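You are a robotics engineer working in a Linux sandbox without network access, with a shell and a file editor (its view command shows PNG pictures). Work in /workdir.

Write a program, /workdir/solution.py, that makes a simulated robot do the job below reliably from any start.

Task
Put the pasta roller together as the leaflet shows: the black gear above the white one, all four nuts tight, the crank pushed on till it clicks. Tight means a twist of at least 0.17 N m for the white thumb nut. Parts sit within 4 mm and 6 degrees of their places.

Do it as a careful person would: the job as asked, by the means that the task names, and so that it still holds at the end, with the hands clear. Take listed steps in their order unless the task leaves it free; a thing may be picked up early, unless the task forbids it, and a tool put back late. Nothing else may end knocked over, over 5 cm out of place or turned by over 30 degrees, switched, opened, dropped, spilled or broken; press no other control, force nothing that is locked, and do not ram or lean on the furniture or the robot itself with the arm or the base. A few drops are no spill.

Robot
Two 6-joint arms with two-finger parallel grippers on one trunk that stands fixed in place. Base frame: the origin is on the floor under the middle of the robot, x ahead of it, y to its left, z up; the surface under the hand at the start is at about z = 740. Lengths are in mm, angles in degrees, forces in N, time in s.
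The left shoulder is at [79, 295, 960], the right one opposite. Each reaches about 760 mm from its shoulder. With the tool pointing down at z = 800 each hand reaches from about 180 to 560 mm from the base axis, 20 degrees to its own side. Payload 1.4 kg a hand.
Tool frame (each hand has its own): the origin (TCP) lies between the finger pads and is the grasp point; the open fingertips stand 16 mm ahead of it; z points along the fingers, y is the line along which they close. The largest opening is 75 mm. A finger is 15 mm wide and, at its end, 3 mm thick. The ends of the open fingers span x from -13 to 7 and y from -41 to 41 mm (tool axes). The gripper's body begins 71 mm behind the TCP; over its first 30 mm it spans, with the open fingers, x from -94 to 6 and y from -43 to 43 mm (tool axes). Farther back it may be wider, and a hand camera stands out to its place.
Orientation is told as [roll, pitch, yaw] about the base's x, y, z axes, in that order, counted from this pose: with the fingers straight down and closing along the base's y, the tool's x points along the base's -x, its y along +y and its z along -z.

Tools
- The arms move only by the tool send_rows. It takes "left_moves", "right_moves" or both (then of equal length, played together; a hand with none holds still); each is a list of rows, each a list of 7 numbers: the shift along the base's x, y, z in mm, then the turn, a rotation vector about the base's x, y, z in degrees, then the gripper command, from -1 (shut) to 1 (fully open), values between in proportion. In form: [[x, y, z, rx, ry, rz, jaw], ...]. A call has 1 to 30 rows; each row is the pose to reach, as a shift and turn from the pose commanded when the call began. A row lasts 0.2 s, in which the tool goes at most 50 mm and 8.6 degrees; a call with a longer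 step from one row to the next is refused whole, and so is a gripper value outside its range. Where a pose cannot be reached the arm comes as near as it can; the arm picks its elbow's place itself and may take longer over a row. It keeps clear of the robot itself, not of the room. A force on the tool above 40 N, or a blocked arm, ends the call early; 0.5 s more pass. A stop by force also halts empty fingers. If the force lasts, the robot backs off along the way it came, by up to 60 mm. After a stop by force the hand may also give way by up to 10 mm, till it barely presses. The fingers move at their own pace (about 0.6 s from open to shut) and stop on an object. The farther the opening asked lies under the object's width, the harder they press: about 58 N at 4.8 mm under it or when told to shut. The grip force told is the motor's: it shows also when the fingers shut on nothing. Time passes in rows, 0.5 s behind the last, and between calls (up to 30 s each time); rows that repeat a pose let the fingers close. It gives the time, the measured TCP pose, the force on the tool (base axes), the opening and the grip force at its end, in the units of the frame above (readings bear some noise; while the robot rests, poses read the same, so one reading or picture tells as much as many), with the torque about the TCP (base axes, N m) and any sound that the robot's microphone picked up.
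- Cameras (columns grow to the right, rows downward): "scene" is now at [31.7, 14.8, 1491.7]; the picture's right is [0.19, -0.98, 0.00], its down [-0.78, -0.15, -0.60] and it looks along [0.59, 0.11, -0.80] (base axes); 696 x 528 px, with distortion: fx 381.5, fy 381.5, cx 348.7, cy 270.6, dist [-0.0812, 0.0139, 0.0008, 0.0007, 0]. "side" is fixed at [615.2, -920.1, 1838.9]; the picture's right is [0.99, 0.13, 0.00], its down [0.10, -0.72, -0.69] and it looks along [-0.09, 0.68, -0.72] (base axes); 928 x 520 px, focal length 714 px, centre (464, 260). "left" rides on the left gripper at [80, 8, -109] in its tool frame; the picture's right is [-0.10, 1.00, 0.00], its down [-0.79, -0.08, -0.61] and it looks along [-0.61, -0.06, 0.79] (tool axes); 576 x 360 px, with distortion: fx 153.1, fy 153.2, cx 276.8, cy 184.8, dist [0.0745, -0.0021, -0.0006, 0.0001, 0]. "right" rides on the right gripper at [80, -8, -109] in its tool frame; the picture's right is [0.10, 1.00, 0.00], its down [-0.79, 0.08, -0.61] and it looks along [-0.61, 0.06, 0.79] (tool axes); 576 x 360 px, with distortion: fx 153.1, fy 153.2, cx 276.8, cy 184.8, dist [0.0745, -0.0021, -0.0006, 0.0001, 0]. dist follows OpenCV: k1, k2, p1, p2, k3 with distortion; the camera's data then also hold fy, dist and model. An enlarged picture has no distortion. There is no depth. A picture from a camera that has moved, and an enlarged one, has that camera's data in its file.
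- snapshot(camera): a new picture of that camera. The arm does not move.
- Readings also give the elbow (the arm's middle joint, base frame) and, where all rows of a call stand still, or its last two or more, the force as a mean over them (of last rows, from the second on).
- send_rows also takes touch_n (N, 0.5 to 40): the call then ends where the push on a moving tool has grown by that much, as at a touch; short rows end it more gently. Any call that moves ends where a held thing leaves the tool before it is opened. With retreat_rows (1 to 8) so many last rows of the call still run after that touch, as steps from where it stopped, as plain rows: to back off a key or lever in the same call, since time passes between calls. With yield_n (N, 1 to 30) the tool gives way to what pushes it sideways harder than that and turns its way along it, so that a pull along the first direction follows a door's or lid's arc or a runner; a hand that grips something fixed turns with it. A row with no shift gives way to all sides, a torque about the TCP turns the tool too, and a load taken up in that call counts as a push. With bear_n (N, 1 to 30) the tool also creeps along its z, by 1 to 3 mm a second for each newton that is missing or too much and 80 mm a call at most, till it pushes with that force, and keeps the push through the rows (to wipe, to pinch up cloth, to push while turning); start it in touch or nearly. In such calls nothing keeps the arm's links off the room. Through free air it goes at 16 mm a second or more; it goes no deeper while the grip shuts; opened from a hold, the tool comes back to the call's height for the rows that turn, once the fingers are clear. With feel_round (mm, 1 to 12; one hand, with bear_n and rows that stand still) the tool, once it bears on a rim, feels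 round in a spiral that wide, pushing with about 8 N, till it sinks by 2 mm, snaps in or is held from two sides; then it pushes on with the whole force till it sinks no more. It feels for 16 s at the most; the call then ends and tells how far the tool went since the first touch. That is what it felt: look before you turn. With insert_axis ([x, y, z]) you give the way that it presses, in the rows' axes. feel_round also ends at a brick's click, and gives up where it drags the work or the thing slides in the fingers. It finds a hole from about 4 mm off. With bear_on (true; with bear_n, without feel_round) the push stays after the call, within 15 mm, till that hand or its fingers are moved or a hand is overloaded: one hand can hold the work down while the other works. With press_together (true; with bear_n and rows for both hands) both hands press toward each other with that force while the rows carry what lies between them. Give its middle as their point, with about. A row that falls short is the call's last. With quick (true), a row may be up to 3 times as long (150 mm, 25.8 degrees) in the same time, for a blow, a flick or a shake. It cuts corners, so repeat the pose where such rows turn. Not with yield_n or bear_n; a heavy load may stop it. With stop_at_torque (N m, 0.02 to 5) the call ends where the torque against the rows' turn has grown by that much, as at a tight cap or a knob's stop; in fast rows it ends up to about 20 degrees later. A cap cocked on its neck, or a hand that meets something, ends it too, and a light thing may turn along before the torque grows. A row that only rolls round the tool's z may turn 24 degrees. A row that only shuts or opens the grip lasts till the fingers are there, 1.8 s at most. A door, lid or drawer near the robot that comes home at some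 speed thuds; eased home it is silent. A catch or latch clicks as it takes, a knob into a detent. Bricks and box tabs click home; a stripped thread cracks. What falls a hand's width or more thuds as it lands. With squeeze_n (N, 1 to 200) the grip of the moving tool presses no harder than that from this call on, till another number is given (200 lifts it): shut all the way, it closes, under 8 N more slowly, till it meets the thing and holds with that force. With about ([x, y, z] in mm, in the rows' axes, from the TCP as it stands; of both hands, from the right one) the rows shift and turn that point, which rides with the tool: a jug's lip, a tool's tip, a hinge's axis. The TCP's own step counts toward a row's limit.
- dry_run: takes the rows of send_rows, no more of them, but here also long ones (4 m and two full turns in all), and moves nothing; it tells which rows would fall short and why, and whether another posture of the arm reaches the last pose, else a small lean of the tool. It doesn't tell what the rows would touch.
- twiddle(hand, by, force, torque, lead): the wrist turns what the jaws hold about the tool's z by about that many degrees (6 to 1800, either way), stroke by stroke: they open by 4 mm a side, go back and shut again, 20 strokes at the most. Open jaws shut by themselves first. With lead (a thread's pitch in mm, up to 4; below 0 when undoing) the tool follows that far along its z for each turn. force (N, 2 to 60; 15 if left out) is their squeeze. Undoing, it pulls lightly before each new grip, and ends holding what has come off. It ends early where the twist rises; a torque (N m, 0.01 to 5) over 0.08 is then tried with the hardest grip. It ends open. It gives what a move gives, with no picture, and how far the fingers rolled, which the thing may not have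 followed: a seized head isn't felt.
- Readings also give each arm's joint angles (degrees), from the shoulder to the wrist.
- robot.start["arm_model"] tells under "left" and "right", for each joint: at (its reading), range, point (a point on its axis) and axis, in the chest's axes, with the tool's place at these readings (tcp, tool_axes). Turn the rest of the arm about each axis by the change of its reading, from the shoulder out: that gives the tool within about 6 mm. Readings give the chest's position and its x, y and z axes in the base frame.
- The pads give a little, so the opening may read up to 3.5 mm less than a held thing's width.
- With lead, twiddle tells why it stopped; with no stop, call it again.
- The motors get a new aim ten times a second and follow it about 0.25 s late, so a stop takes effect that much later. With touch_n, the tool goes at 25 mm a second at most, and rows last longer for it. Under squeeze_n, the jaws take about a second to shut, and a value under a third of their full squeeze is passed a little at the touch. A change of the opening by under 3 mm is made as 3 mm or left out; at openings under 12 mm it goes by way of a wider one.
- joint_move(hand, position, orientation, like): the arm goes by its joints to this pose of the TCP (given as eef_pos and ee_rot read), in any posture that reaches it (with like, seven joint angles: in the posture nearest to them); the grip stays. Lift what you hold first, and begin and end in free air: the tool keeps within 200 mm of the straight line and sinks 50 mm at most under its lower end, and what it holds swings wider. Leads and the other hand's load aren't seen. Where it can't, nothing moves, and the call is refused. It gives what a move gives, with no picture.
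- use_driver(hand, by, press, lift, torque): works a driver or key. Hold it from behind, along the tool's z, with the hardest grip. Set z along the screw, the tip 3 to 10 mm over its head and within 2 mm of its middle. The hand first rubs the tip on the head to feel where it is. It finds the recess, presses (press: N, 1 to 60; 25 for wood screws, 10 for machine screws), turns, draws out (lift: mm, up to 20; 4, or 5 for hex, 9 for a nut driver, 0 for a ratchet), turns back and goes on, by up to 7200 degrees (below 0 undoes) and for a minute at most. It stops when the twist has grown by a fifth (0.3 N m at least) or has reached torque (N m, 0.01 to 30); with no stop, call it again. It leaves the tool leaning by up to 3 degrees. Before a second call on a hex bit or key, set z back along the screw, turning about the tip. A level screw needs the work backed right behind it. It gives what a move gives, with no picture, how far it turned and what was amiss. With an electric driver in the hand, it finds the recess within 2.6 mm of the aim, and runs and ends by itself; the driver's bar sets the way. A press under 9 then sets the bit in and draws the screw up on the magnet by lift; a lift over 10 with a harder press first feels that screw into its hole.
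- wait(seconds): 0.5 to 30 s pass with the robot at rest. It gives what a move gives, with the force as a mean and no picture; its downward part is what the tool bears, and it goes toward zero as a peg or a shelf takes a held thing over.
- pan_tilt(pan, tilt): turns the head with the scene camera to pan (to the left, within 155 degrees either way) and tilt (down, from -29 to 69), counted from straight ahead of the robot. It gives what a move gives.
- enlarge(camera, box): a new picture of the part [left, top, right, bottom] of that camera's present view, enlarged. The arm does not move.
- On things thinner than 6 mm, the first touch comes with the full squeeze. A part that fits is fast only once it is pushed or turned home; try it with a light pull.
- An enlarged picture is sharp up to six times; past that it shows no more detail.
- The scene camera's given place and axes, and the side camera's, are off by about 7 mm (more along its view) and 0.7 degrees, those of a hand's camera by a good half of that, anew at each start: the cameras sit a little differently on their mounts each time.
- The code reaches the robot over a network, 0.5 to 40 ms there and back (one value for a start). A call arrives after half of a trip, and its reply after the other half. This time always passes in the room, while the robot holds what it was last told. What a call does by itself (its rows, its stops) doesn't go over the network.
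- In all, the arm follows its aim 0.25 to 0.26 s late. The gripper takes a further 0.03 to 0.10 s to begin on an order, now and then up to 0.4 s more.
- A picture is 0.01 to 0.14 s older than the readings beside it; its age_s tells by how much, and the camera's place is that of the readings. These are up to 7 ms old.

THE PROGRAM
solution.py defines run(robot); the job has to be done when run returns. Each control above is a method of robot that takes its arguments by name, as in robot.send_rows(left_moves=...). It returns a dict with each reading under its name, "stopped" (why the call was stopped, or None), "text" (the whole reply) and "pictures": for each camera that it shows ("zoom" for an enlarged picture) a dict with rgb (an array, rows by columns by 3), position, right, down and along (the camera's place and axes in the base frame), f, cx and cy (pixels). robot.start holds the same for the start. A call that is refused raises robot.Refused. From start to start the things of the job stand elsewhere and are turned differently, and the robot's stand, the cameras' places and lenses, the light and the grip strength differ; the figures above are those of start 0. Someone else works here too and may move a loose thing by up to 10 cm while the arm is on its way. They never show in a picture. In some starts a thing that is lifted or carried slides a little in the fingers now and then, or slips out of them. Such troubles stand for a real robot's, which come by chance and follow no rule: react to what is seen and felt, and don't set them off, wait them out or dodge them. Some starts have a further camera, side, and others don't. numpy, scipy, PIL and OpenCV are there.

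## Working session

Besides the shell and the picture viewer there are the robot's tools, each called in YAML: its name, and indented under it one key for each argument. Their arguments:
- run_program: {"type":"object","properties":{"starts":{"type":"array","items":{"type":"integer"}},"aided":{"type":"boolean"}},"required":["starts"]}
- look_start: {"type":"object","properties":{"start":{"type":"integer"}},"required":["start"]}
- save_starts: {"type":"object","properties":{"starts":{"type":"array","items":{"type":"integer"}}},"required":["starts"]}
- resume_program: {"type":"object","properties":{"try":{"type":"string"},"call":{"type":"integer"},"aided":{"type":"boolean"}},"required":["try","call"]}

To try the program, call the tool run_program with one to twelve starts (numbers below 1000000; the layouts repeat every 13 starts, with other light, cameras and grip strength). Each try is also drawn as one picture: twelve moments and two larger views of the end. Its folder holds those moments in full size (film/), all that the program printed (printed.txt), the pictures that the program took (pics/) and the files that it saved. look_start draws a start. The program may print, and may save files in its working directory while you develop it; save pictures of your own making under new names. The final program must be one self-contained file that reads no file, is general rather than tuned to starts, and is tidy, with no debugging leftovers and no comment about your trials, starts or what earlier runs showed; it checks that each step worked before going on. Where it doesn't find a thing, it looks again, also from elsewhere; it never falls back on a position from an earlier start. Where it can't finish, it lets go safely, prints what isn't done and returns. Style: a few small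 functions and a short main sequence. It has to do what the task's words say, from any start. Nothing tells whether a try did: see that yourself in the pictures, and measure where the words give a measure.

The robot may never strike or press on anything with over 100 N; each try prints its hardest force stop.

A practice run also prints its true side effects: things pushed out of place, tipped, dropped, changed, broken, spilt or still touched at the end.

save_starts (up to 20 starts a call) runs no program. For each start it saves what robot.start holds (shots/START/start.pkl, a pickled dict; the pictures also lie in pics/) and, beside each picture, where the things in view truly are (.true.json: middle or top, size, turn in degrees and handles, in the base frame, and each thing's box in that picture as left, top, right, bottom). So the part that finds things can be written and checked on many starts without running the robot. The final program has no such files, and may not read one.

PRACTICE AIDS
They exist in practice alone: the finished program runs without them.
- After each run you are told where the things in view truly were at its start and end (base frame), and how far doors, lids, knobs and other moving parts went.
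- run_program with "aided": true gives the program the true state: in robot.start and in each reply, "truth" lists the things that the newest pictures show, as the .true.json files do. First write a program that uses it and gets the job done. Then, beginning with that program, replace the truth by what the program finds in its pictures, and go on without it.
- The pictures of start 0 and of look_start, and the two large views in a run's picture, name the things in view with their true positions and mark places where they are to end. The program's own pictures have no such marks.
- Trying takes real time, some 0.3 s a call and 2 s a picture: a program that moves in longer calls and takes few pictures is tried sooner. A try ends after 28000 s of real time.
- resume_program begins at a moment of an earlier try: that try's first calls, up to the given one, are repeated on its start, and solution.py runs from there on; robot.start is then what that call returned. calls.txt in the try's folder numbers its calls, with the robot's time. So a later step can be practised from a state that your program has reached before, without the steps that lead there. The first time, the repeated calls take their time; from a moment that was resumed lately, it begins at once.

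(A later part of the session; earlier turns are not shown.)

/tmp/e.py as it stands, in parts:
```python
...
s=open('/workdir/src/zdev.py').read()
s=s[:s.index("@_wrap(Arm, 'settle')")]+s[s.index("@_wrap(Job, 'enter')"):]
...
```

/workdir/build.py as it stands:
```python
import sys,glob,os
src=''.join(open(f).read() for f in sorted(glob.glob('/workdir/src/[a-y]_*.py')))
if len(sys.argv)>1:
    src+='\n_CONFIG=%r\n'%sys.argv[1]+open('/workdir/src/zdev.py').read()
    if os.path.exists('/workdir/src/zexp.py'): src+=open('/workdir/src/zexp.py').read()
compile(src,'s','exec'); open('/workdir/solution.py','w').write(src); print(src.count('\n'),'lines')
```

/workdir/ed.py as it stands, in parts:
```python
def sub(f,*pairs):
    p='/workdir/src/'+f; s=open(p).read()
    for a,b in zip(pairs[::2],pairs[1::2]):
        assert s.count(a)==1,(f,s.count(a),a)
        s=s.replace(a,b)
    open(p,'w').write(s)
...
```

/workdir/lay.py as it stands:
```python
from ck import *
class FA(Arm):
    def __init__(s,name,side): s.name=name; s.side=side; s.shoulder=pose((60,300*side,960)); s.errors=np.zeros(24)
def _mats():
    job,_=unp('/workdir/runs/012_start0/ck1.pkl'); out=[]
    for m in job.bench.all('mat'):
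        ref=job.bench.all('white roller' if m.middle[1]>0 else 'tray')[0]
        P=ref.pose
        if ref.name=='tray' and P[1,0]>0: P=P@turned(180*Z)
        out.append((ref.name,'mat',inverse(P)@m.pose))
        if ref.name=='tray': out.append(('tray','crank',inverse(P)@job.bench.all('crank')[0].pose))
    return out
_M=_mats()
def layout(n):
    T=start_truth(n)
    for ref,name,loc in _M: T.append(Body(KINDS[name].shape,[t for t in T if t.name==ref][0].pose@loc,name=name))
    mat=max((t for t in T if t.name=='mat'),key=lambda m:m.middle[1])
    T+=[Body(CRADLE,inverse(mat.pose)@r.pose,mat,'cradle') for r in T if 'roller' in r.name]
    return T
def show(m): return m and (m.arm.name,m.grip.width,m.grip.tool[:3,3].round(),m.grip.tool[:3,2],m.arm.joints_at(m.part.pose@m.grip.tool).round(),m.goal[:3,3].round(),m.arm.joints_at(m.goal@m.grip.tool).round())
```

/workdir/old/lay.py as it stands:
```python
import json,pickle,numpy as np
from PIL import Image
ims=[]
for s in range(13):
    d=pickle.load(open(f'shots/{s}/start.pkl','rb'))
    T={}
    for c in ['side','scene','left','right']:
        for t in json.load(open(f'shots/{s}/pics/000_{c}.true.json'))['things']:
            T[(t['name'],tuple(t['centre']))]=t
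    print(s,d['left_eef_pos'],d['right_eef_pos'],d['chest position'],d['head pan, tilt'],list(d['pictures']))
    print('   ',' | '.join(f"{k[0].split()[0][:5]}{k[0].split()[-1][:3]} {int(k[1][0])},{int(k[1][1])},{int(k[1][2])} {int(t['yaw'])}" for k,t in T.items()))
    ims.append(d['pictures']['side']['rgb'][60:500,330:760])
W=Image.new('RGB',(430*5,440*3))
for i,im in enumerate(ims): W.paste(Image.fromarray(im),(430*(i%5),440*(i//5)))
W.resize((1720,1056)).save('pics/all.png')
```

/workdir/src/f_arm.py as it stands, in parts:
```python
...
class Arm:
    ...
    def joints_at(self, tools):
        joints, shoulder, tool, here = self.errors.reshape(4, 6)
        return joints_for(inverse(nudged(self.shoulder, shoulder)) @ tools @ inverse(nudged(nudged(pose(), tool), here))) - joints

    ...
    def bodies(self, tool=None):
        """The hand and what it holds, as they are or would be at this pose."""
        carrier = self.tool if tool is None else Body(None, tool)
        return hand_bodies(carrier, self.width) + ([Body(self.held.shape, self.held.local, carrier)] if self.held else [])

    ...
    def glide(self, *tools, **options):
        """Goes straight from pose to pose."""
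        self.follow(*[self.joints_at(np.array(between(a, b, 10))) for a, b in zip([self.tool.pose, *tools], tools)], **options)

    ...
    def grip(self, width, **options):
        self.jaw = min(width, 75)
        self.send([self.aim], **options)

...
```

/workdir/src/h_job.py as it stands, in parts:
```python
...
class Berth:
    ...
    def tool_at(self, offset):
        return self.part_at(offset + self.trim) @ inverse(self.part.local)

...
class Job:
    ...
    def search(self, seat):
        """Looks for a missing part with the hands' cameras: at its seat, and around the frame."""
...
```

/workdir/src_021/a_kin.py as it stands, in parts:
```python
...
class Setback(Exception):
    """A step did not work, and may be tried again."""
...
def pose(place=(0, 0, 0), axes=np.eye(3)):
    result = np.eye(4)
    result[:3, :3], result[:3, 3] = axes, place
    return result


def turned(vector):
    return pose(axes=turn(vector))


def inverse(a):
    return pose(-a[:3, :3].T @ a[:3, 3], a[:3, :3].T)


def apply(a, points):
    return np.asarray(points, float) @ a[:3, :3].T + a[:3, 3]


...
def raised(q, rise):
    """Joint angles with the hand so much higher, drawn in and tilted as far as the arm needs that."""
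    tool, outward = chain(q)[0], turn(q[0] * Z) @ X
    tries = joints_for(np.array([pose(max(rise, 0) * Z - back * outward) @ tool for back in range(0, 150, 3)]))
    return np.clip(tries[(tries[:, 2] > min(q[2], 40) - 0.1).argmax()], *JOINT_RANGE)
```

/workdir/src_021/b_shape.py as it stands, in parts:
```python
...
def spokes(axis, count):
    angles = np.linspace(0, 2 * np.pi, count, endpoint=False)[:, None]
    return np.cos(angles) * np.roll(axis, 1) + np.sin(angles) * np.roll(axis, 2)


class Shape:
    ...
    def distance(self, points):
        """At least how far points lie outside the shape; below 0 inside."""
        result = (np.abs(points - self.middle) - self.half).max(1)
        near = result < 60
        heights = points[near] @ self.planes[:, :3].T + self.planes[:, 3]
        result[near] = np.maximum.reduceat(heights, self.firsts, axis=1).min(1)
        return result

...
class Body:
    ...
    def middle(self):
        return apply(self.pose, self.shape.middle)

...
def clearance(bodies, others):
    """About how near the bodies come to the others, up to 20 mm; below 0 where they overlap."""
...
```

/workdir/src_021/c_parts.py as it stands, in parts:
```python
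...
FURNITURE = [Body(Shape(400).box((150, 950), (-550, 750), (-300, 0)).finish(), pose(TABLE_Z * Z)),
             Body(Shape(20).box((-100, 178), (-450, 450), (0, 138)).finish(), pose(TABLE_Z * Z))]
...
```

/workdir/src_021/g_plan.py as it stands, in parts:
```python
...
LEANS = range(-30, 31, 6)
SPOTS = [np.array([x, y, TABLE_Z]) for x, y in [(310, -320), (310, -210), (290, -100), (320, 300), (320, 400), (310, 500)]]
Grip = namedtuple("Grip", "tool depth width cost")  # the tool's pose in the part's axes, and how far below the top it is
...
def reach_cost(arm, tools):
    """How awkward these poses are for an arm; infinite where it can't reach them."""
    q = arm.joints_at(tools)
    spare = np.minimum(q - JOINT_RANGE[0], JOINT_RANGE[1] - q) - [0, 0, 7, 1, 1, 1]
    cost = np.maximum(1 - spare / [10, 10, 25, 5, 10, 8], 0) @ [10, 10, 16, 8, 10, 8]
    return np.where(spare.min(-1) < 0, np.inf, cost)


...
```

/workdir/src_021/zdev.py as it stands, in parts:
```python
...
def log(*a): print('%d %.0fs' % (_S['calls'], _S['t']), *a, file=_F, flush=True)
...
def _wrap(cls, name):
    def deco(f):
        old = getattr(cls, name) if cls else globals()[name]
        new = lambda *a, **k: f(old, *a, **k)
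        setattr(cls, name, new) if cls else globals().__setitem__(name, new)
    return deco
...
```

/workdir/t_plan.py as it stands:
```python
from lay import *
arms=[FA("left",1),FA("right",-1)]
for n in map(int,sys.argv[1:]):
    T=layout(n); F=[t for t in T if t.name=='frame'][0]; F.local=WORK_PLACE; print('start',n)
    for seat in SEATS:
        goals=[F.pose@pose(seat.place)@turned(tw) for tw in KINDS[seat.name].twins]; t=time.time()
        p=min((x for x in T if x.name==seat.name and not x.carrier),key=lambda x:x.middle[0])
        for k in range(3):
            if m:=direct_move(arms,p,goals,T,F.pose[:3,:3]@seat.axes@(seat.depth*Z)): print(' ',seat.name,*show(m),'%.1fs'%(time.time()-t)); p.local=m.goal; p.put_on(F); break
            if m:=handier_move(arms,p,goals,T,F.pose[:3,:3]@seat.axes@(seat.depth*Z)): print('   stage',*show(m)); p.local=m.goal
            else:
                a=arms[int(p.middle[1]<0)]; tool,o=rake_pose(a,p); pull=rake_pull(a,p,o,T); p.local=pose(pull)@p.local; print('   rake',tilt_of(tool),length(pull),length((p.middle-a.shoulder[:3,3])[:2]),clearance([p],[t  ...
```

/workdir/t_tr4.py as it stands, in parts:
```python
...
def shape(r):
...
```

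```bash
cd /workdir && for s in 31 33; do grep -B7 "robot's body" runs/021_start$s/log.txt | sed -e 's/  */ /g' -e 's/\[ /[/g' -e 's/array//g'| grep -E "plan|TEXT| go " | cut -c1-330; done; grep -h " plan " runs/02[01]_*/log.txt | grep "'left'" | sed -e 's/  */ /g' -e 's/\[ /[/g' -e 's/array//g' | python -c "
import sys,re
R=[]
for l in sys.stdin:
    q=[float(x) for x in re.search(r\"'q', \(\[(.*?)\]\",l).group(1).split(',')]
    if q[0]<-58: R.append((q,l.split()[3]))
for r in sorted(R)[:14]: print(r)
print(len(R))"
```

```text
229 457s go r 5 [286. -101. 801.] err [-0.6 -1.4 -1.2] dq [-0.12 -0.07 0.44 -0.35 -0.09 -0.1 ] sd [1. -1. -1. 1. -1. -1.] w 34.0 F [-0. -0. -2.] M 0.03
231 458s plan block [285. -102. 757.] ('left', 23, ([0., 0., 30.]), ([0., 0., -1.]), 'q', ([-69., 54., 73., 51., 1., -79.]), 'to', ([344., 164., 820.]), ([-26., 22., 109., 48., 1., 24.])) cost 6 cpu 73
232 462s go r 17 [222. -459. 1007.] err [-0.9 -0.6 -3. ] dq [0.15 0.04 0.67 -0.55 -0.7 -0.32] sd [-1. -1. -1. 1. -1. 1.] w 34.0 F [0. 1. -2.] M -0.02
233 469s go l 26 [285. -102. 810.] err [-0.8 0.4 -0.4] dq [-0.07 0.16 -0.22 0.35 -0.03 -0. ] sd [-1. 1. 1. -1. 1. -1.] w 41.4 F [-0. -1. 2.] M -0.01
236 471s TEXT send_rows left hand out of reach, approached as far as the arm can: row 5 (row 5: the arm would meet the robot's body; short by 3.0 mm and 0.0 degrees)
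412 811s go r 25 [291. -101. 776.] err [-2.2 -0.6 -2.3] dq [0.12 0.07 0.61 -0.65 0.26 0.2 ] sd [1. 1. 1. -1. 1. 1.] w 22.7 F [-1. -1. 1.] M -0.06
413 813s go r 6 [291. -101. 759.] err [-5.7 -4.8 1.7] dq [0.04 -1. 0.92 0.96 0.46 0.34] sd [1. 1. 1. -1. -1. -1.] w 22.7 F [-2. -2. 10.] M 0.04
416 816s go r 4 [285. -105. 786.] err [-0.7 -1.3 -1.3] dq [0.03 -0.14 0.68 -0.75 -0.14 0.05] sd [0. -1. -1. 1. -1. -0.] w 29.7 F [-0. -0. -1.] M -0.01
418 817s plan nut [284. -105. 748.] ('left', 23.5, ([0. , -0. , 17.5]), ([-0., 0., -1.]), 'q', ([-68., 54., 77., 46., -4., -86.]), 'to', ([313., 164., 871.]), ([-26., 12., 112., 52., -3., 23.])) cost 10 cpu 97
419 823s go r 26 [231. -449. 1010.] err [-1.1 -2.3 -1.5] dq [0.06 0.28 0.1 -0.22 -0.8 0.47] sd [-1. -1. -1. 1. -1. -1.] w 29.7 F [0. 0. -2.] M 0.04
420 830s TEXT send_rows left hand out of reach, approached as far as the arm can: row 26 (row 26: the arm would meet the robot's body; short by 6.0 mm and 0.0 degrees)
([-69.0, 53.0, 77.0, 48.0, 1.0, -91.0], 'nut')
([-69.0, 54.0, 73.0, 51.0, 1.0, -79.0], 'block')
([-69.0, 55.0, 72.0, 51.0, 1.0, -78.0], 'block')
([-68.0, 53.0, 78.0, 47.0, 1.0, -98.0], 'nut')
([-68.0, 54.0, 76.0, 47.0, -1.0, -101.0], 'nut')
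([-68.0, 54.0, 76.0, 47.0, -0.0, -100.0], 'nut')
([-68.0, 54.0, 77.0, 46.0, -4.0, -86.0], 'nut')
([-68.0, 56.0, 69.0, 55.0, 2.0, -86.0], 'block')
([-68.0, 56.0, 70.0, 52.0, -1.0, -85.0], 'block')
([-67.0, 49.0, 85.0, 44.0, -2.0, -106.0], 'nut')
([-67.0, 53.0, 77.0, 49.0, 2.0, -106.0], 'nut')
([-67.0, 55.0, 73.0, 50.0, 0.0, -87.0], 'nut')
([-67.0, 55.0, 73.0, 51.0, 2.0, -95.0], 'nut')
([-67.0, 59.0, 64.0, 55.0, -2.0, -83.0], 'tray')
46
```

```bash
cd /workdir && python - <<'E'
from ed import *
sub('g_plan.py','(290, -100)','(302, -92)')
E
(python t_plan.py 0 1 2 3 4 5 6 > /tmp/p_new_a.txt &  python t_plan.py 7 8 9 10 11 12 > /tmp/p_new_b.txt; wait); grep -c stage /tmp/p_new_?.txt; grep -c rake /tmp/p_*_?.txt; grep -c "290. -100" /tmp/p_old_?.txt;  grep -c "302. *-92" /tmp/p_new_?.txt; python - <<'E'
from lay import *
for n in range(13):
    m=min((t for t in layout(n) if t.name=='mat'),key=lambda m:m.middle[1]); print(n,m.middle.round(),round(m.shape.distance(apply(inverse(m.pose),[[302,-92,744]]))[0]),end='; ')
E
```

```text
/tmp/p_new_a.txt:33
/tmp/p_new_b.txt:29
/tmp/p_new_a.txt:7
/tmp/p_new_b.txt:6
/tmp/p_old_a.txt:7
/tmp/p_old_b.txt:6
/tmp/p_old_a.txt:23
/tmp/p_old_b.txt:20
/tmp/p_new_a.txt:24
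/tmp/p_new_b.txt:21
0 [ 560. -187.  744.] 112; 1 [ 548. -170.  744.] 90; 2 [ 549. -190.  744.] 98; 3 [ 557. -171.  744.] 106; 4 [ 538. -180.  744.] 88; 5 [ 555. -187.  744.] 101; 6 [ 549. -190.  744.] 98; 7 [ 543. -192.  744.] 88; 8 [ 551. -190.  744.] 100; 9 [ 539. -183.  744.] 88; 10 [ 544. -179.  744.] 100; 11 [ 553. -183.  744.] 100; 12 [ 561. -182.  744.] 111; 
```

```bash
cd /workdir && cat > src/zexp.py <<'E'
_RNG = np.random.default_rng(int(_re.search(r'start(\d+)', _os.getcwd()).group(1)))
@_wrap(Job, 'assemble')
def _(old, s, seat):
    tilt = _CFG.get('drop', {}).get(str(_S['start']), {}).get(seat.name)
    _S['drop'] = None if tilt is None else (tilt, _RNG.random() < _CFG.get('late', 0.3))
    old(s, seat)
@_wrap(Job, 'tighten')
def _(old, s, b):
    if not _CFG.get('loose'): old(s, b)
@_wrap(Arm, 'travel')
def _(old, s, goal, things):
    if not (s.held and s.held.name != 'frame' and _S.get('drop')): return old(s, goal, things)
    (tilt, late), _S['drop'] = _S['drop'], None
    if late:
        old(s, s.joints_at(pose([*_RNG.uniform(-15, 15, 2), _RNG.uniform(0, 15)]) @ s.tool_at(goal)), things)
    else:
        up = s.tool_at(raised(s.q, _RNG.uniform(20, 45))); s.glide(up, pace=20)
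        ts = [up @ turned(tilt * sp) for sp in _RNG.permutation(spokes(Z, 8))]
        ts = [t for t in ts if reach_cost(s, t) < 30 and clearance(s.bodies(t), FURNITURE + [x for x in things if x is not s.held]) > 5]
        if tilt and ts: s.glide(ts[0])
    log('DROP', s.held.name, late, s.held.middle.round(), s.held.pose[2, :3])
    s.grip(s.width + 6); s.glide(s.tool_at(raised(s.q, 25))); s.grip(0)
    raise Setback('forced drop')
@_wrap(None, 'telling_matches')
def _(old, *a):
    r = old(*a); log('WAYUP', *['%.2f*%d' % (x.mean(), len(x)) for x in r if len(x)]); return r
E
sed -i 's/"STEP|SETBACK|TWIST|heard|REFUSED|Error"/"STEP|SETBACK|DROP|WAYUP|heard|REFUSED|Error"/' sm
python build.py && python mock.py 4 | tail -3 && python build.py '{"fits":1,"skip":1,"loose":1,"steps":{"40":[0,1,5,6,8,9,"park"],"41":[0,1,5,6,8,9,"park"],"42":[0,1,11,12,13,14,15,"park"],"43":[0,1,3,4,12,15,16,"park"],"44":[0,1,2,3,4,"park"],"45":[0,1,2,3,4,"park"],"46":[0,1,5,6,7,8,9,10,17,"park"],"47":[0,1,5,6,7,8,9,10,17,"park"]},"drop":{"40":{"block":45},"41":{"block":30},"42":{"bridge":30,"nut":45},"43":{"bridge":45,"nut":20},"44":{"tray":0,"feed table":0},"45":{"tray":10,"feed table":10},"46":{"white roller":0,"black roller":0,"crank":0},"47":{"white roller":0,"black roller":0,"crank":20}}}'
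```

```text
1685 lines
calls 637 pics 80 time 998
1838 lines
```

run_program:
  starts: [40,41,42,43,44,45,46,47]

```text
start 40: the program ran to its end; ended at 855 s after 372 calls; force stops 0; side effects: none; picture: runs/022_start40/film.png
truly, at the start (base frame, mm): red roller frame middle [535.0, 151.0, 808.0], turned -74.0 degrees; white-geared roller middle [434.0, 436.0, 770.0], turned 0.0 degrees; feed table middle [580.0, 490.0, 785.0], turned -90.0 degrees; bridge plate middle [580.0, 355.0, 753.0], turned 0.0 degrees; black-geared roller middle [504.0, 426.0, 770.0], turned 0.0 degrees; feed table middle [668.0, 490.0, 785.0], turned -90.0 degrees; bridge plate middle [660.0, 355.0, 753.0], turned 0.0 degrees; brass bearing block middle [427.0, -78.0, 765.0], turned -86.0 degrees; brass bearing block middle [431.0, -144.0, 765.0], turned -86.0 degrees; brass bearing block middle [435.0, -210.0, 765.0], turned -86.0 degrees; brass bearing block middle [439.0, -276.0, 765.0], turned -86.0 degrees; flour tray middle [589.0, -107.0, 758.0], turned -86.0 degrees; white thumb nut middle [494.0, -74.0, 756.0], turned 94.0 degrees; white thumb nut middle [498.0, -140.0, 756.0], turned 94.0 degrees; white thumb nut middle [502.0, -206.0, 756.0], turned 94.0 degrees; white thumb nut middle [506.0, -271.0, 756.0], turned 94.0 degrees
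truly, at the end (base frame, mm): red roller frame middle [333.0, 90.0, 808.0], turned -90.0 degrees; white-geared roller middle [434.0, 436.0, 770.0], turned 0.0 degrees; feed table middle [580.0, 490.0, 785.0], turned -90.0 degrees; bridge plate middle [580.0, 355.0, 753.0], turned 0.0 degrees; black-geared roller middle [504.0, 426.0, 770.0], turned 0.0 degrees; feed table middle [668.0, 490.0, 785.0], turned -90.0 degrees; bridge plate middle [660.0, 355.0, 753.0], turned 0.0 degrees; brass bearing block middle [437.0, -24.0, 757.0], turned 111.0 degrees; brass bearing block middle [333.0, 170.0, 802.0], turned -90.0 degrees; brass bearing block middle [333.0, 170.0, 836.0], turned -90.0 degrees; brass bearing block middle [334.0, 9.0, 802.0], turned -90.0 degrees; flour tray middle [589.0, -107.0, 758.0], turned -86.0 degrees; white thumb nut middle [494.0, -74.0, 756.0], turned 94.0 degrees; white thumb nut middle [498.0, -140.0, 756.0], turned 94.0 degrees; white thumb nut middle [502.0, -206.0, 756.0], turned 94.0 degrees; white thumb nut middle [506.0, -272.0, 756.0], turned 94.0 degrees

start 41: the program ran to its end; ended at 571 s after 283 calls; force stops 0; side effects: none; picture: runs/022_start41/film.png
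truly, at the start (base frame, mm): red roller frame middle [535.0, 105.0, 808.0], turned -68.0 degrees; white-geared roller middle [425.0, 419.0, 770.0], turned -2.0 degrees; feed table middle [573.0, 468.0, 785.0], turned -92.0 degrees; bridge plate middle [568.0, 333.0, 753.0], turned -2.0 degrees; black-geared roller middle [495.0, 407.0, 770.0], turned -2.0 degrees; feed table middle [661.0, 465.0, 785.0], turned -92.0 degrees; bridge plate middle [648.0, 330.0, 753.0], turned -2.0 degrees; brass bearing block middle [435.0, -91.0, 765.0], turned -90.0 degrees; brass bearing block middle [435.0, -157.0, 765.0], turned -90.0 degrees; brass bearing block middle [435.0, -223.0, 765.0], turned -90.0 degrees; brass bearing block middle [435.0, -289.0, 765.0], turned -90.0 degrees; flour tray middle [595.0, -130.0, 758.0], turned -90.0 degrees; white thumb nut middle [502.0, -91.0, 756.0], turned 90.0 degrees; white thumb nut middle [502.0, -157.0, 756.0], turned 90.0 degrees; white thumb nut middle [502.0, -223.0, 756.0], turned 90.0 degrees; white thumb nut middle [502.0, -289.0, 756.0], turned 90.0 degrees
truly, at the end (base frame, mm): red roller frame middle [337.0, 83.0, 808.0], turned -93.0 degrees; white-geared roller middle [425.0, 419.0, 770.0], turned -2.0 degrees; feed table middle [573.0, 468.0, 785.0], turned -92.0 degrees; bridge plate middle [568.0, 333.0, 753.0], turned -2.0 degrees; black-geared roller middle [495.0, 407.0, 770.0], turned -2.0 degrees; feed table middle [661.0, 465.0, 785.0], turned -92.0 degrees; bridge plate middle [648.0, 330.0, 753.0], turned -2.0 degrees; brass bearing block middle [333.0, 3.0, 836.0], turned -93.0 degrees; brass bearing block middle [342.0, 163.0, 802.0], turned 87.0 degrees; brass bearing block middle [332.0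, 3.0, 802.0], turned -93.0 degrees; brass bearing block middle [342.0, 162.0, 836.0], turned 87.0 degrees; flour tray middle [594.0, -131.0, 758.0], turned -90.0 degrees; white thumb nut middle [501.0, -93.0, 756.0], turned 90.0 degrees; white thumb nut middle [501.0, -158.0, 756.0], turned 90.0 degrees; white thumb nut middle [502.0, -224.0, 756.0], turned 90.0 degrees; white thumb nut middle [502.0, -290.0, 756.0], turned 90.0 degrees

start 42: the program ran to its end; ended at 2350 s after 1006 calls; force stops 0; side effects: none; picture: runs/022_start42/film.png
truly, at the start (base frame, mm): red roller frame middle [562.0, 82.0, 808.0], turned -90.0 degrees; white-geared roller middle [432.0, 402.0, 770.0], turned -6.0 degrees; feed table middle [583.0, 442.0, 785.0], turned -96.0 degrees; bridge plate middle [569.0, 308.0, 753.0], turned -6.0 degrees; black-geared roller middle [501.0, 386.0, 770.0], turned -6.0 degrees; feed table middle [670.0, 433.0, 785.0], turned -96.0 degrees; bridge plate middle [648.0, 300.0, 753.0], turned -6.0 degrees; brass bearing block middle [444.0, -71.0, 765.0], turned -91.0 degrees; brass bearing block middle [443.0, -137.0, 765.0], turned -91.0 degrees; brass bearing block middle [442.0, -203.0, 765.0], turned -91.0 degrees; brass bearing block middle [442.0, -269.0, 765.0], turned -91.0 degrees; flour tray middle [603.0, -112.0, 758.0], turned -91.0 degrees; white thumb nut middle [511.0, -72.0, 756.0], turned 89.0 degrees; white thumb nut middle [510.0, -138.0, 756.0], turned 89.0 degrees; white thumb nut middle [509.0, -204.0, 756.0], turned 89.0 degrees; white thumb nut middle [509.0, -270.0, 756.0], turned 89.0 degrees
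truly, at the end (base frame, mm): red roller frame middle [343.0, 85.0, 808.0], turned -95.0 degrees; white-geared roller middle [432.0, 403.0, 770.0], turned -6.0 degrees; feed table middle [582.0, 442.0, 785.0], turned -96.0 degrees; bridge plate middle [350.0, 164.0, 859.0], turned 85.0 degrees; black-geared roller middle [502.0, 386.0, 770.0], turned 174.0 degrees; feed table middle [670.0, 433.0, 785.0], turned -96.0 degrees; bridge plate middle [519.0, 313.0, 753.0], turned 152.0 degrees; brass bearing block middle [471.0, -77.0, 765.0], turned -86.0 degrees; brass bearing block middle [447.0, -144.0, 765.0], turned -92.0 degrees; brass bearing block middle [445.0, -211.0, 765.0], turned -92.0 degrees; brass bearing block middle [444.0, -277.0, 765.0], turned -91.0 degrees; flour tray middle [608.0, -121.0, 758.0], turned -91.0 degrees; white thumb nut middle [310.0, 491.0, 752.0], turned -139.0 degrees; white thumb nut middle [374.0, 162.0, 878.0], turned -99.0 degrees; white thumb nut middle [546.0, -152.0, 756.0], turned 89.0 degrees; white thumb nut middle [324.0, 166.0, 878.0], turned 122.0 degrees

start 43: the program ran to its end; ended at 1116 s after 483 calls; force stops 0; side effects: none; picture: runs/022_start43/film.png
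truly, at the start (base frame, mm): red roller frame middle [512.0, 124.0, 808.0], turned -112.0 degrees; white-geared roller middle [439.0, 424.0, 770.0], turned -1.0 degrees; feed table middle [585.0, 476.0, 785.0], turned -91.0 degrees; bridge plate middle [584.0, 341.0, 753.0], turned -1.0 degrees; black-geared roller middle [509.0, 414.0, 770.0], turned -1.0 degrees; feed table middle [673.0, 475.0, 785.0], turned -91.0 degrees; bridge plate middle [664.0, 340.0, 753.0], turned -1.0 degrees; brass bearing block middle [425.0, -80.0, 765.0], turned -91.0 degrees; brass bearing block middle [424.0, -146.0, 765.0], turned -91.0 degrees; brass bearing block middle [423.0, -212.0, 765.0], turned -91.0 degrees; brass bearing block middle [422.0, -278.0, 765.0], turned -91.0 degrees; flour tray middle [584.0, -121.0, 758.0], turned -91.0 degrees; white thumb nut middle [492.0, -81.0, 756.0], turned 89.0 degrees; white thumb nut middle [491.0, -147.0, 756.0], turned 89.0 degrees; white thumb nut middle [490.0, -213.0, 756.0], turned 89.0 degrees; white thumb nut middle [489.0, -279.0, 756.0], turned 89.0 degrees
truly, at the end (base frame, mm): red roller frame middle [330.0, 86.0, 808.0], turned -85.0 degrees; white-geared roller middle [439.0, 424.0, 770.0], turned -1.0 degrees; feed table middle [390.0, 91.0, 789.0], turned 95.0 degrees; bridge plate middle [337.0, 7.0, 859.0], turned 95.0 degrees; black-geared roller middle [509.0, 414.0, 770.0], turned -1.0 degrees; feed table middle [270.0, 82.0, 789.0], turned 95.0 degrees; bridge plate middle [664.0, 340.0, 753.0], turned -1.0 degrees; brass bearing block middle [425.0, -80.0, 765.0], turned -91.0 degrees; brass bearing block middle [424.0, -146.0, 765.0], turned -91.0 degrees; brass bearing block middle [423.0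, -212.0, 765.0], turned -91.0 degrees; brass bearing block middle [422.0, -278.0, 765.0], turned -91.0 degrees; flour tray middle [584.0, -121.0, 758.0], turned -91.0 degrees; white thumb nut middle [492.0, -81.0, 756.0], turned 89.0 degrees; white thumb nut middle [312.0, 5.0, 878.0], turned 94.0 degrees; white thumb nut middle [251.0, 355.0, 752.0], turned 66.0 degrees; white thumb nut middle [362.0, 9.0, 878.0], turned -64.0 degrees

start 44: the program ran to its end; ended at 980 s after 428 calls; force stops 0; side effects: none; picture: runs/022_start44/film.png
truly, at the start (base frame, mm): red roller frame middle [538.0, 92.0, 808.0], turned -77.0 degrees; white-geared roller middle [440.0, 430.0, 770.0], turned -2.0 degrees; feed table middle [588.0, 478.0, 785.0], turned -92.0 degrees; bridge plate middle [582.0, 343.0, 753.0], turned -2.0 degrees; black-geared roller middle [510.0, 417.0, 770.0], turned -2.0 degrees; feed table middle [676.0, 474.0, 785.0], turned -92.0 degrees; bridge plate middle [662.0, 340.0, 753.0], turned -2.0 degrees; brass bearing block middle [438.0, -90.0, 765.0], turned -88.0 degrees; brass bearing block middle [440.0, -156.0, 765.0], turned -88.0 degrees; brass bearing block middle [442.0, -222.0, 765.0], turned -88.0 degrees; brass bearing block middle [443.0, -288.0, 765.0], turned -88.0 degrees; flour tray middle [599.0, -125.0, 758.0], turned -88.0 degrees; white thumb nut middle [505.0, -88.0, 756.0], turned 92.0 degrees; white thumb nut middle [507.0, -154.0, 756.0], turned 92.0 degrees; white thumb nut middle [509.0, -220.0, 756.0], turned 92.0 degrees; white thumb nut middle [510.0, -286.0, 756.0], turned 92.0 degrees
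truly, at the end (base frame, mm): red roller frame middle [341.0, 87.0, 808.0], turned -92.0 degrees; white-geared roller middle [442.0, 429.0, 770.0], turned 178.0 degrees; feed table middle [401.0, 84.0, 789.0], turned 88.0 degrees; bridge plate middle [582.0, 343.0, 753.0], turned -2.0 degrees; black-geared roller middle [510.0, 417.0, 770.0], turned -2.0 degrees; feed table middle [375.0, 420.0, 798.0], turned 22.0 degrees; bridge plate middle [662.0, 340.0, 753.0], turned -2.0 degrees; brass bearing block middle [438.0, -91.0, 765.0], turned -88.0 degrees; brass bearing block middle [440.0, -157.0, 765.0], turned -88.0 degrees; brass bearing block middle [442.0, -223.0, 765.0], turned -88.0 degrees; brass bearing block middle [443.0, -289.0, 765.0], turned -88.0 degrees; flour tray middle [340.0, 87.0, 762.0], turned 88.0 degrees; white thumb nut middle [505.0, -89.0, 756.0], turned 92.0 degrees; white thumb nut middle [507.0, -155.0, 756.0], turned 92.0 degrees; white thumb nut middle [509.0, -221.0, 756.0], turned 92.0 degrees; white thumb nut middle [510.0, -287.0, 756.0], turned 92.0 degrees

start 45: the program ran to its end; ended at 458 s after 245 calls; force stops 0; side effects: none; picture: runs/022_start45/film.png
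truly, at the start (base frame, mm): red roller frame middle [544.0, 92.0, 808.0], turned -102.0 degrees; white-geared roller middle [422.0, 403.0, 770.0], turned 2.0 degrees; feed table middle [567.0, 462.0, 785.0], turned -88.0 degrees; bridge plate middle [571.0, 327.0, 753.0], turned 2.0 degrees; black-geared roller middle [493.0, 396.0, 770.0], turned 2.0 degrees; feed table middle [655.0, 464.0, 785.0], turned -88.0 degrees; bridge plate middle [651.0, 329.0, 753.0], turned 2.0 degrees; brass bearing block middle [435.0, -91.0, 765.0], turned -90.0 degrees; brass bearing block middle [435.0, -157.0, 765.0], turned -90.0 degrees; brass bearing block middle [435.0, -223.0, 765.0], turned -90.0 degrees; brass bearing block middle [435.0, -289.0, 765.0], turned -90.0 degrees; flour tray middle [595.0, -130.0, 758.0], turned -90.0 degrees; white thumb nut middle [502.0, -91.0, 756.0], turned 90.0 degrees; white thumb nut middle [502.0, -157.0, 756.0], turned 90.0 degrees; white thumb nut middle [502.0, -223.0, 756.0], turned 90.0 degrees; white thumb nut middle [502.0, -289.0, 756.0], turned 90.0 degrees
truly, at the end (base frame, mm): red roller frame middle [338.0, 84.0, 808.0], turned -87.0 degrees; white-geared roller middle [422.0, 403.0, 770.0], turned 2.0 degrees; feed table middle [398.0, 87.0, 789.0], turned -87.0 degrees; bridge plate middle [571.0, 327.0, 753.0], turned 2.0 degrees; black-geared roller middle [493.0, 396.0, 770.0], turned 2.0 degrees; feed table middle [278.0, 81.0, 789.0], turned 94.0 degrees; bridge plate middle [651.0, 329.0, 753.0], turned 2.0 degrees; brass bearing block middle [435.0, -91.0, 765.0], turned -90.0 degrees; brass bearing block middle [435.0, -157.0, 765.0], turned -90.0 degrees; brass bearing block middle [435.0, -223.0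, 765.0], turned -90.0 degrees; brass bearing block middle [435.0, -289.0, 765.0], turned -90.0 degrees; flour tray middle [338.0, 84.0, 762.0], turned 93.0 degrees; white thumb nut middle [502.0, -91.0, 756.0], turned 90.0 degrees; white thumb nut middle [502.0, -157.0, 756.0], turned 90.0 degrees; white thumb nut middle [502.0, -223.0, 756.0], turned 90.0 degrees; white thumb nut middle [502.0, -289.0, 756.0], turned 90.0 degrees

start 46: the program ran to its end; ended at 727 s after 357 calls; force stops 0; side effects: none; picture: runs/022_start46/film.png
truly, at the start (base frame, mm): red roller frame middle [556.0, 130.0, 808.0], turned -86.0 degrees; white-geared roller middle [429.0, 400.0, 770.0], turned 6.0 degrees; feed table middle [568.0, 471.0, 785.0], turned -84.0 degrees; bridge plate middle [583.0, 336.0, 753.0], turned 6.0 degrees; black-geared roller middle [499.0, 399.0, 770.0], turned 6.0 degrees; feed table middle [655.0, 480.0, 785.0], turned -84.0 degrees; bridge plate middle [662.0, 345.0, 753.0], turned 6.0 degrees; brass bearing block middle [426.0, -97.0, 765.0], turned -88.0 degrees; brass bearing block middle [428.0, -163.0, 765.0], turned -88.0 degrees; brass bearing block middle [431.0, -229.0, 765.0], turned -88.0 degrees; brass bearing block middle [433.0, -295.0, 765.0], turned -88.0 degrees; flour tray middle [587.0, -130.0, 758.0], turned -88.0 degrees; white thumb nut middle [493.0, -94.0, 756.0], turned 92.0 degrees; white thumb nut middle [495.0, -160.0, 756.0], turned 92.0 degrees; white thumb nut middle [498.0, -226.0, 756.0], turned 92.0 degrees; white thumb nut middle [500.0, -292.0, 756.0], turned 92.0 degrees
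truly, at the end (base frame, mm): red roller frame middle [336.0, 78.0, 808.0], turned -90.0 degrees; white-geared roller middle [335.0, 85.0, 812.0], turned 0.0 degrees; feed table middle [568.0, 471.0, 785.0], turned -84.0 degrees; bridge plate middle [582.0, 336.0, 753.0], turned 6.0 degrees; black-geared roller middle [336.0, 77.0, 846.0], turned -180.0 degrees; feed table middle [655.0, 480.0, 785.0], turned -84.0 degrees; bridge plate middle [662.0, 345.0, 753.0], turned 6.0 degrees; brass bearing block middle [336.0, -3.0, 836.0], turned -90.0 degrees; brass bearing block middle [336.0, 158.0, 802.0], turned 90.0 degrees; brass bearing block middle [335.0, -3.0, 802.0], turned -90.0 degrees; brass bearing block middle [335.0, 158.0, 836.0], turned 90.0 degrees; flour tray middle [587.0, -130.0, 758.0], turned -88.0 degrees; white thumb nut middle [493.0, -94.0, 756.0], turned 92.0 degrees; white thumb nut middle [495.0, -160.0, 756.0], turned 92.0 degrees; white thumb nut middle [498.0, -226.0, 756.0], turned 92.0 degrees; white thumb nut middle [500.0, -292.0, 756.0], turned 92.0 degrees

start 47: the program ran to its end; ended at 3388 s after 1676 calls; force stops 3, the hardest at 56 N; side effects: none; picture: runs/022_start47/film.png
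truly, at the start (base frame, mm): red roller frame middle [501.0, 121.0, 808.0], turned -123.0 degrees; white-geared roller middle [434.0, 436.0, 770.0], turned 0.0 degrees; feed table middle [580.0, 490.0, 785.0], turned -90.0 degrees; bridge plate middle [580.0, 355.0, 753.0], turned 0.0 degrees; black-geared roller middle [504.0, 426.0, 770.0], turned 0.0 degrees; feed table middle [668.0, 490.0, 785.0], turned -90.0 degrees; bridge plate middle [660.0, 355.0, 753.0], turned 0.0 degrees; brass bearing block middle [436.0, -92.0, 765.0], turned -90.0 degrees; brass bearing block middle [437.0, -158.0, 765.0], turned -90.0 degrees; brass bearing block middle [437.0, -224.0, 765.0], turned -90.0 degrees; brass bearing block middle [437.0, -290.0, 765.0], turned -90.0 degrees; flour tray middle [597.0, -130.0, 758.0], turned -90.0 degrees; white thumb nut middle [503.0, -91.0, 756.0], turned 90.0 degrees; white thumb nut middle [504.0, -157.0, 756.0], turned 90.0 degrees; white thumb nut middle [504.0, -223.0, 756.0], turned 90.0 degrees; white thumb nut middle [504.0, -289.0, 756.0], turned 90.0 degrees
truly, at the end (base frame, mm): red roller frame middle [352.0, 90.0, 808.0], turned -89.0 degrees; white-geared roller middle [352.0, 97.0, 812.0], turned 1.0 degrees; feed table middle [580.0, 490.0, 785.0], turned -90.0 degrees; bridge plate middle [581.0, 355.0, 753.0], turned 0.0 degrees; black-geared roller middle [347.0, 92.0, 843.0], turned 2.0 degrees; feed table middle [668.0, 490.0, 785.0], turned -90.0 degrees; bridge plate middle [661.0, 355.0, 753.0], turned 0.0 degrees; brass bearing block middle [350.0, 170.0, 802.0], turned -89.0 degrees; brass bearing block middle [214.0, -164.0, 752.0], turned 154.0 degrees; brass bearing block middle [354.0, 10.0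, 802.0], turned -89.0 degrees; brass bearing block middle [351.0, 36.0, 767.0], turned 92.0 degrees; flour tray middle [597.0, -130.0, 758.0], turned -90.0 degrees; white thumb nut middle [504.0, -91.0, 756.0], turned 90.0 degrees; white thumb nut middle [504.0, -157.0, 756.0], turned 90.0 degrees; white thumb nut middle [504.0, -223.0, 756.0], turned 90.0 degrees; white thumb nut middle [505.0, -289.0, 756.0], turned 90.0 degrees
```

```bash
cd /workdir; ./sm 22 40 41 42 43 | grep -v "forced drop" | sed -e 's/  */ /g' | cut -c1-100
```

```text
== 40
[5@69] 76 153s DROP block False [435. -83. 809.] [ 0. -0.71 0.71]
[6@123] 131 270s DROP block False [ 437. -211. 797.] [ 0.5 -0.49 0.72]
[8@165] 171 355s DROP block True [288. -96. 774.] [ 0. -0. 1.]
[8@165] 191 406s WAYUP 0.67*174 0.00*50
[8@165] 194 410s WAYUP 0.45*36 0.01*4
[9@211] 215 447s WAYUP 0.57*88 0.00*38
[9@211] 218 452s WAYUP 0.44*35 0.00*3
[9@211] 226 466s DROP block False [455. -80. 804.] [ 0.48 -0.52 0.71]
[9@211] 251 540s SETBACK the block does not show where it was
[9@211] 282 617s SETBACK the block does not show where it was
[9@211] 306 627s SETBACK the block is out of reach
[9@211] 319 698s SETBACK the block is out of reach
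[9@211] 332 734s SETBACK the block is out of reach
[9@211] 345 769s SETBACK the block is out of reach
[9@211] 358 806s SETBACK the block is out of reach
== 41
[1@33] 55 125s SETBACK stopped in row 17 (left hand): the arm was blocked
[5@74] 84 175s DROP block False [449. -87. 803.] [ 0.01 -0.49 0.87]
[6@122] 129 270s DROP block False [ 442. -230. 796.] [-0.49 0. 0.87]
[6@122] 150 317s WAYUP 0.83*142 0.00*50
[6@122] 153 322s WAYUP 0.61*35 0.08*4
[8@172] 181 371s DROP block False [ 444. -290. 795.] [ 0.36 -0.33 0.87]
[8@172] 201 420s WAYUP 0.82*94 0.01*41
[8@172] 204 425s WAYUP 0.80*29 0.00*4
[9@223] 226 466s WAYUP 0.74*117 0.01*45
[9@223] 229 470s WAYUP 0.58*35 0.07*4
[9@223] 236 481s DROP block False [461. -91. 791.] [ 0. -0.51 0.86]
[9@223] 255 528s WAYUP 0.70*143 0.04*54
[9@223] 258 532s WAYUP 0.56*35 0.09*4
== 42
[11@83] 90 179s DROP bridge False [563. 314. 786.] [0.35 0.36 0.87]
[12@124] 138 262s DROP bridge False [570. 309. 796.] [ 0.5 -0.01 0.87]
[12@124] 219 476s SETBACK no way to take the bridge
[12@124] 299 681s SETBACK no way to take the bridge
[12@124] 340 782s SETBACK the bridge does not show where it was
[12@124] 423 1046s SETBACK no way to take the bridge
[12@124] 447 1055s SETBACK the bridge is out of reach
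[12@124] 461 1108s SETBACK the bridge is out of reach
[12@124] 475 1131s SETBACK the bridge is out of reach
[13@481] 489 1169s DROP nut False [505. -89. 789.] [ 0.49 -0.5 0.71]
[14@538] 546 1277s DROP nut False [ 506. -215. 798.] [ 0.7 -0. 0.71]
[15@595] 599 1368s WAYUP 0.74*72 0.22*74
[15@595] 607 1386s DROP nut True [350. -12. 899.] [0. 0. 1.]
[15@595] 608 1387s heard: thud
[15@595] 705 1574s SETBACK no way to take the nut
[15@595] 723 1646s SETBACK the nut does not show where it was
[15@595] 758 1767s SETBACK the nut does not show where it was
[15@595] 775 1820s SETBACK the nut does not show where it was
[15@595] 870 2002s SETBACK no way to take the nut
[15@595] 968 2277s SETBACK no way to take the nut
[15@595] 986 2323s WAYUP 0.73*72 0.16*73
[15@595] 989 2327s WAYUP 0.73*72 0.14*73
[15@595] 992 2331s SETBACK the nut does not show where it was
== 43
[12@133] 142 284s DROP bridge False [599. 342. 776.] [-0.7 -0. 0.71]
[15@188] 196 376s DROP nut False [ 489. -275. 782.] [-0.24 0.24 0.94]
[15@188] 215 406s WAYUP 0.75*77 0.15*77
[15@188] 218 410s WAYUP 0.68*74 0.14*75
[16@237] 243 456s DROP nut True [316. -9. 902.] [-0.01 0. 1. ]
[16@237] 328 721s SETBACK no way to take the nut
[16@237] 406 957s SETBACK no way to take the nut
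[16@237] 425 997s SETBACK a pose was out of reach
[16@237] 444 1036s SETBACK a pose was out of reach
```

```bash
cd /workdir && ./sm 22 44 45 46 47 | grep -v "forced drop" | sed -e 's/  */ /g' | cut -c1-120
```

```text
== 44
[2@69] 76 162s DROP tray True [294. -95. 778.] [-0. 0. 1.]
[3@119] 129 255s DROP feed table True [406. 74. 816.] [-0. -0.01 1. ]
[3@119] 200 415s SETBACK the feed table does not show in the hand
[3@119] 210 430s SETBACK the feed table does not show where it was
[3@119] 240 501s SETBACK the feed table does not show in the hand
[4@293] 294 623s SETBACK the feed table is out of reach
[4@293] 308 629s SETBACK the feed table is out of reach
[4@293] 322 670s SETBACK the feed table is out of reach
[4@293] 336 712s SETBACK the feed table is out of reach
[4@293] 361 752s SETBACK the feed table is out of reach
[4@293] 375 821s SETBACK the feed table is out of reach
[4@293] 400 862s SETBACK the feed table is out of reach
[4@293] 414 931s SETBACK the feed table is out of reach
== 45
[1@33] 39 93s SETBACK stopped in row 26 (left hand): the arm was blocked
[2@70] 80 162s DROP tray False [ 596. -123. 785.] [0.17 0.01 0.99]
[3@137] 144 273s DROP feed table False [559. 461. 815.] [-0.12 -0.1 0.99]
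[4@182] 190 356s DROP feed table False [641. 473. 823.] [0.15 0. 0.99]
== 46
[5@70] 74 153s SETBACK the block does not show where it was
[7@140] 148 308s DROP white roller False [434. 405. 789.] [ 0. -0.01 1. ]
[7@140] 171 367s SETBACK stopped in row 6 (left hand): the held thing left the tool
[8@202] 206 450s WAYUP 0.82*95 0.01*41
[8@202] 209 454s WAYUP 0.58*28
[8@202] 215 464s SETBACK stopped in row 5 (right hand): the held thing left the tool
[9@247] 250 544s WAYUP 0.81*107 0.01*41
[9@247] 253 548s WAYUP 0.55*31
[10@270] 277 592s DROP black roller False [502. 404. 806.] [ 0. -0.01 1. ]
[17@309] 316 662s DROP crank False [ 613. -253. 782.] [-0. 0. 1.]
[17@309] 346 711s heard: snap
== 47
[5@57] 76 154s SETBACK the block does not sit in its place
[5@57] 193 369s SETBACK the block does not go in
[5@57] 220 434s WAYUP 0.80*91 0.00*37
[5@57] 223 439s WAYUP 0.59*36 0.06*3
[5@57] 302 554s SETBACK the block does not go in
[5@57] 338 635s SETBACK the block does not show where it was
[5@57] 448 822s SETBACK the block does not go in
[5@57] 485 910s SETBACK the block does not show where it was
[5@57] 503 958s WAYUP 0.62*91 0.03*37
[5@57] 506 962s WAYUP 0.58*35 0.00*3
[5@57] 536 1010s SETBACK stopped in row 9 (left hand): the force on the tool passed its limit at 40 N (the readings a
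[5@57] 563 1074s WAYUP 0.53*91 0.14*37
[5@57] 566 1079s WAYUP 0.58*36 0.01*4
[5@57] 646 1197s SETBACK the block does not go in
[6@660] 663 1227s WAYUP 0.55*91 0.10*38
[6@660] 666 1231s WAYUP 0.50*35 0.00*3
[7@685] 693 1286s DROP white roller False [424. 442. 810.] [0. 0. 1.]
[7@685] 754 1410s SETBACK the white roller does not go in
[8@795] 795 1485s SETBACK the block is out of reach
[8@795] 809 1495s SETBACK the block is out of reach
[8@795] 842 1620s SETBACK the block does not show where it was
[8@795] 874 1718s SETBACK the block does not show where it was
[8@795] 956 1935s SETBACK no way to take the block
[8@795] 1018 2092s SETBACK a pose was out of reach
[8@795] 1038 2151s SETBACK a pose was out of reach
[8@795] 1058 2209s SETBACK a pose was out of reach
[9@1064] 1070 2233s SETBACK a pose was out of reach
[9@1064] 1074 2237s REFUSED joint_move it found no way there; nothing moved
[9@1064] 1097 2306s REFUSED joint_move it found no way there; nothing moved
[9@1064] 1097 2306s SETBACK a pose was out of reach
[9@1064] 1101 2310s REFUSED joint_move it found no way there; nothing moved
[9@1064] 1102 2311s REFUSED joint_move it found no way there; nothing moved
[9@1064] 1102 2311s SETBACK a pose was out of reach
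[9@1064] 1106 2315s REFUSED joint_move it found no way there; nothing moved
[9@1064] 1107 2316s SETBACK stopped in row 2 (right hand): the force on the tool passed its limit at 55 N (the readings
[9@1064] 1141 2395s SETBACK a pose was out of reach
[9@1064] 1145 2399s REFUSED joint_move it found no way there; nothing moved
[9@1064] 1159 2447s REFUSED joint_move it found no way there; nothing moved
[9@1064] 1159 2447s SETBACK a pose was out of reach
[9@1064] 1163 2451s REFUSED joint_move it found no way there; nothing moved
[9@1064] 1164 2452s REFUSED joint_move it found no way there; nothing moved
[9@1064] 1164 2452s SETBACK a pose was out of reach
[9@1064] 1168 2456s REFUSED joint_move it found no way there; nothing moved
[9@1064] 1169 2457s SETBACK stopped in row 2 (right hand): the force on the tool passed its limit at 56 N (the readings
[10@1175] 1183 2486s DROP black roller True [355. 87. 885.] [ 0. -0.01 1. ]
[10@1175] 1228 2579s SETBACK the black roller does not sit in its place
[17@1270] 1279 2686s DROP crank False [ 619. -254. 801.] [-0. 0.33 0.94]
[17@1270] 1359 2814s SETBACK the crank does not go in
[17@1270] 1388 2880s SETBACK the crank does not show where it was
[17@1270] 1402 2889s SETBACK the crank is out of reach
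[17@1270] 1416 2924s SETBACK the crank is out of reach
[17@1270] 1489 3079s SETBACK the crank does not go in
[17@1270] 1565 3212s SETBACK the crank does not go in
[17@1270] 1644 3358s SETBACK the crank does not go in
```

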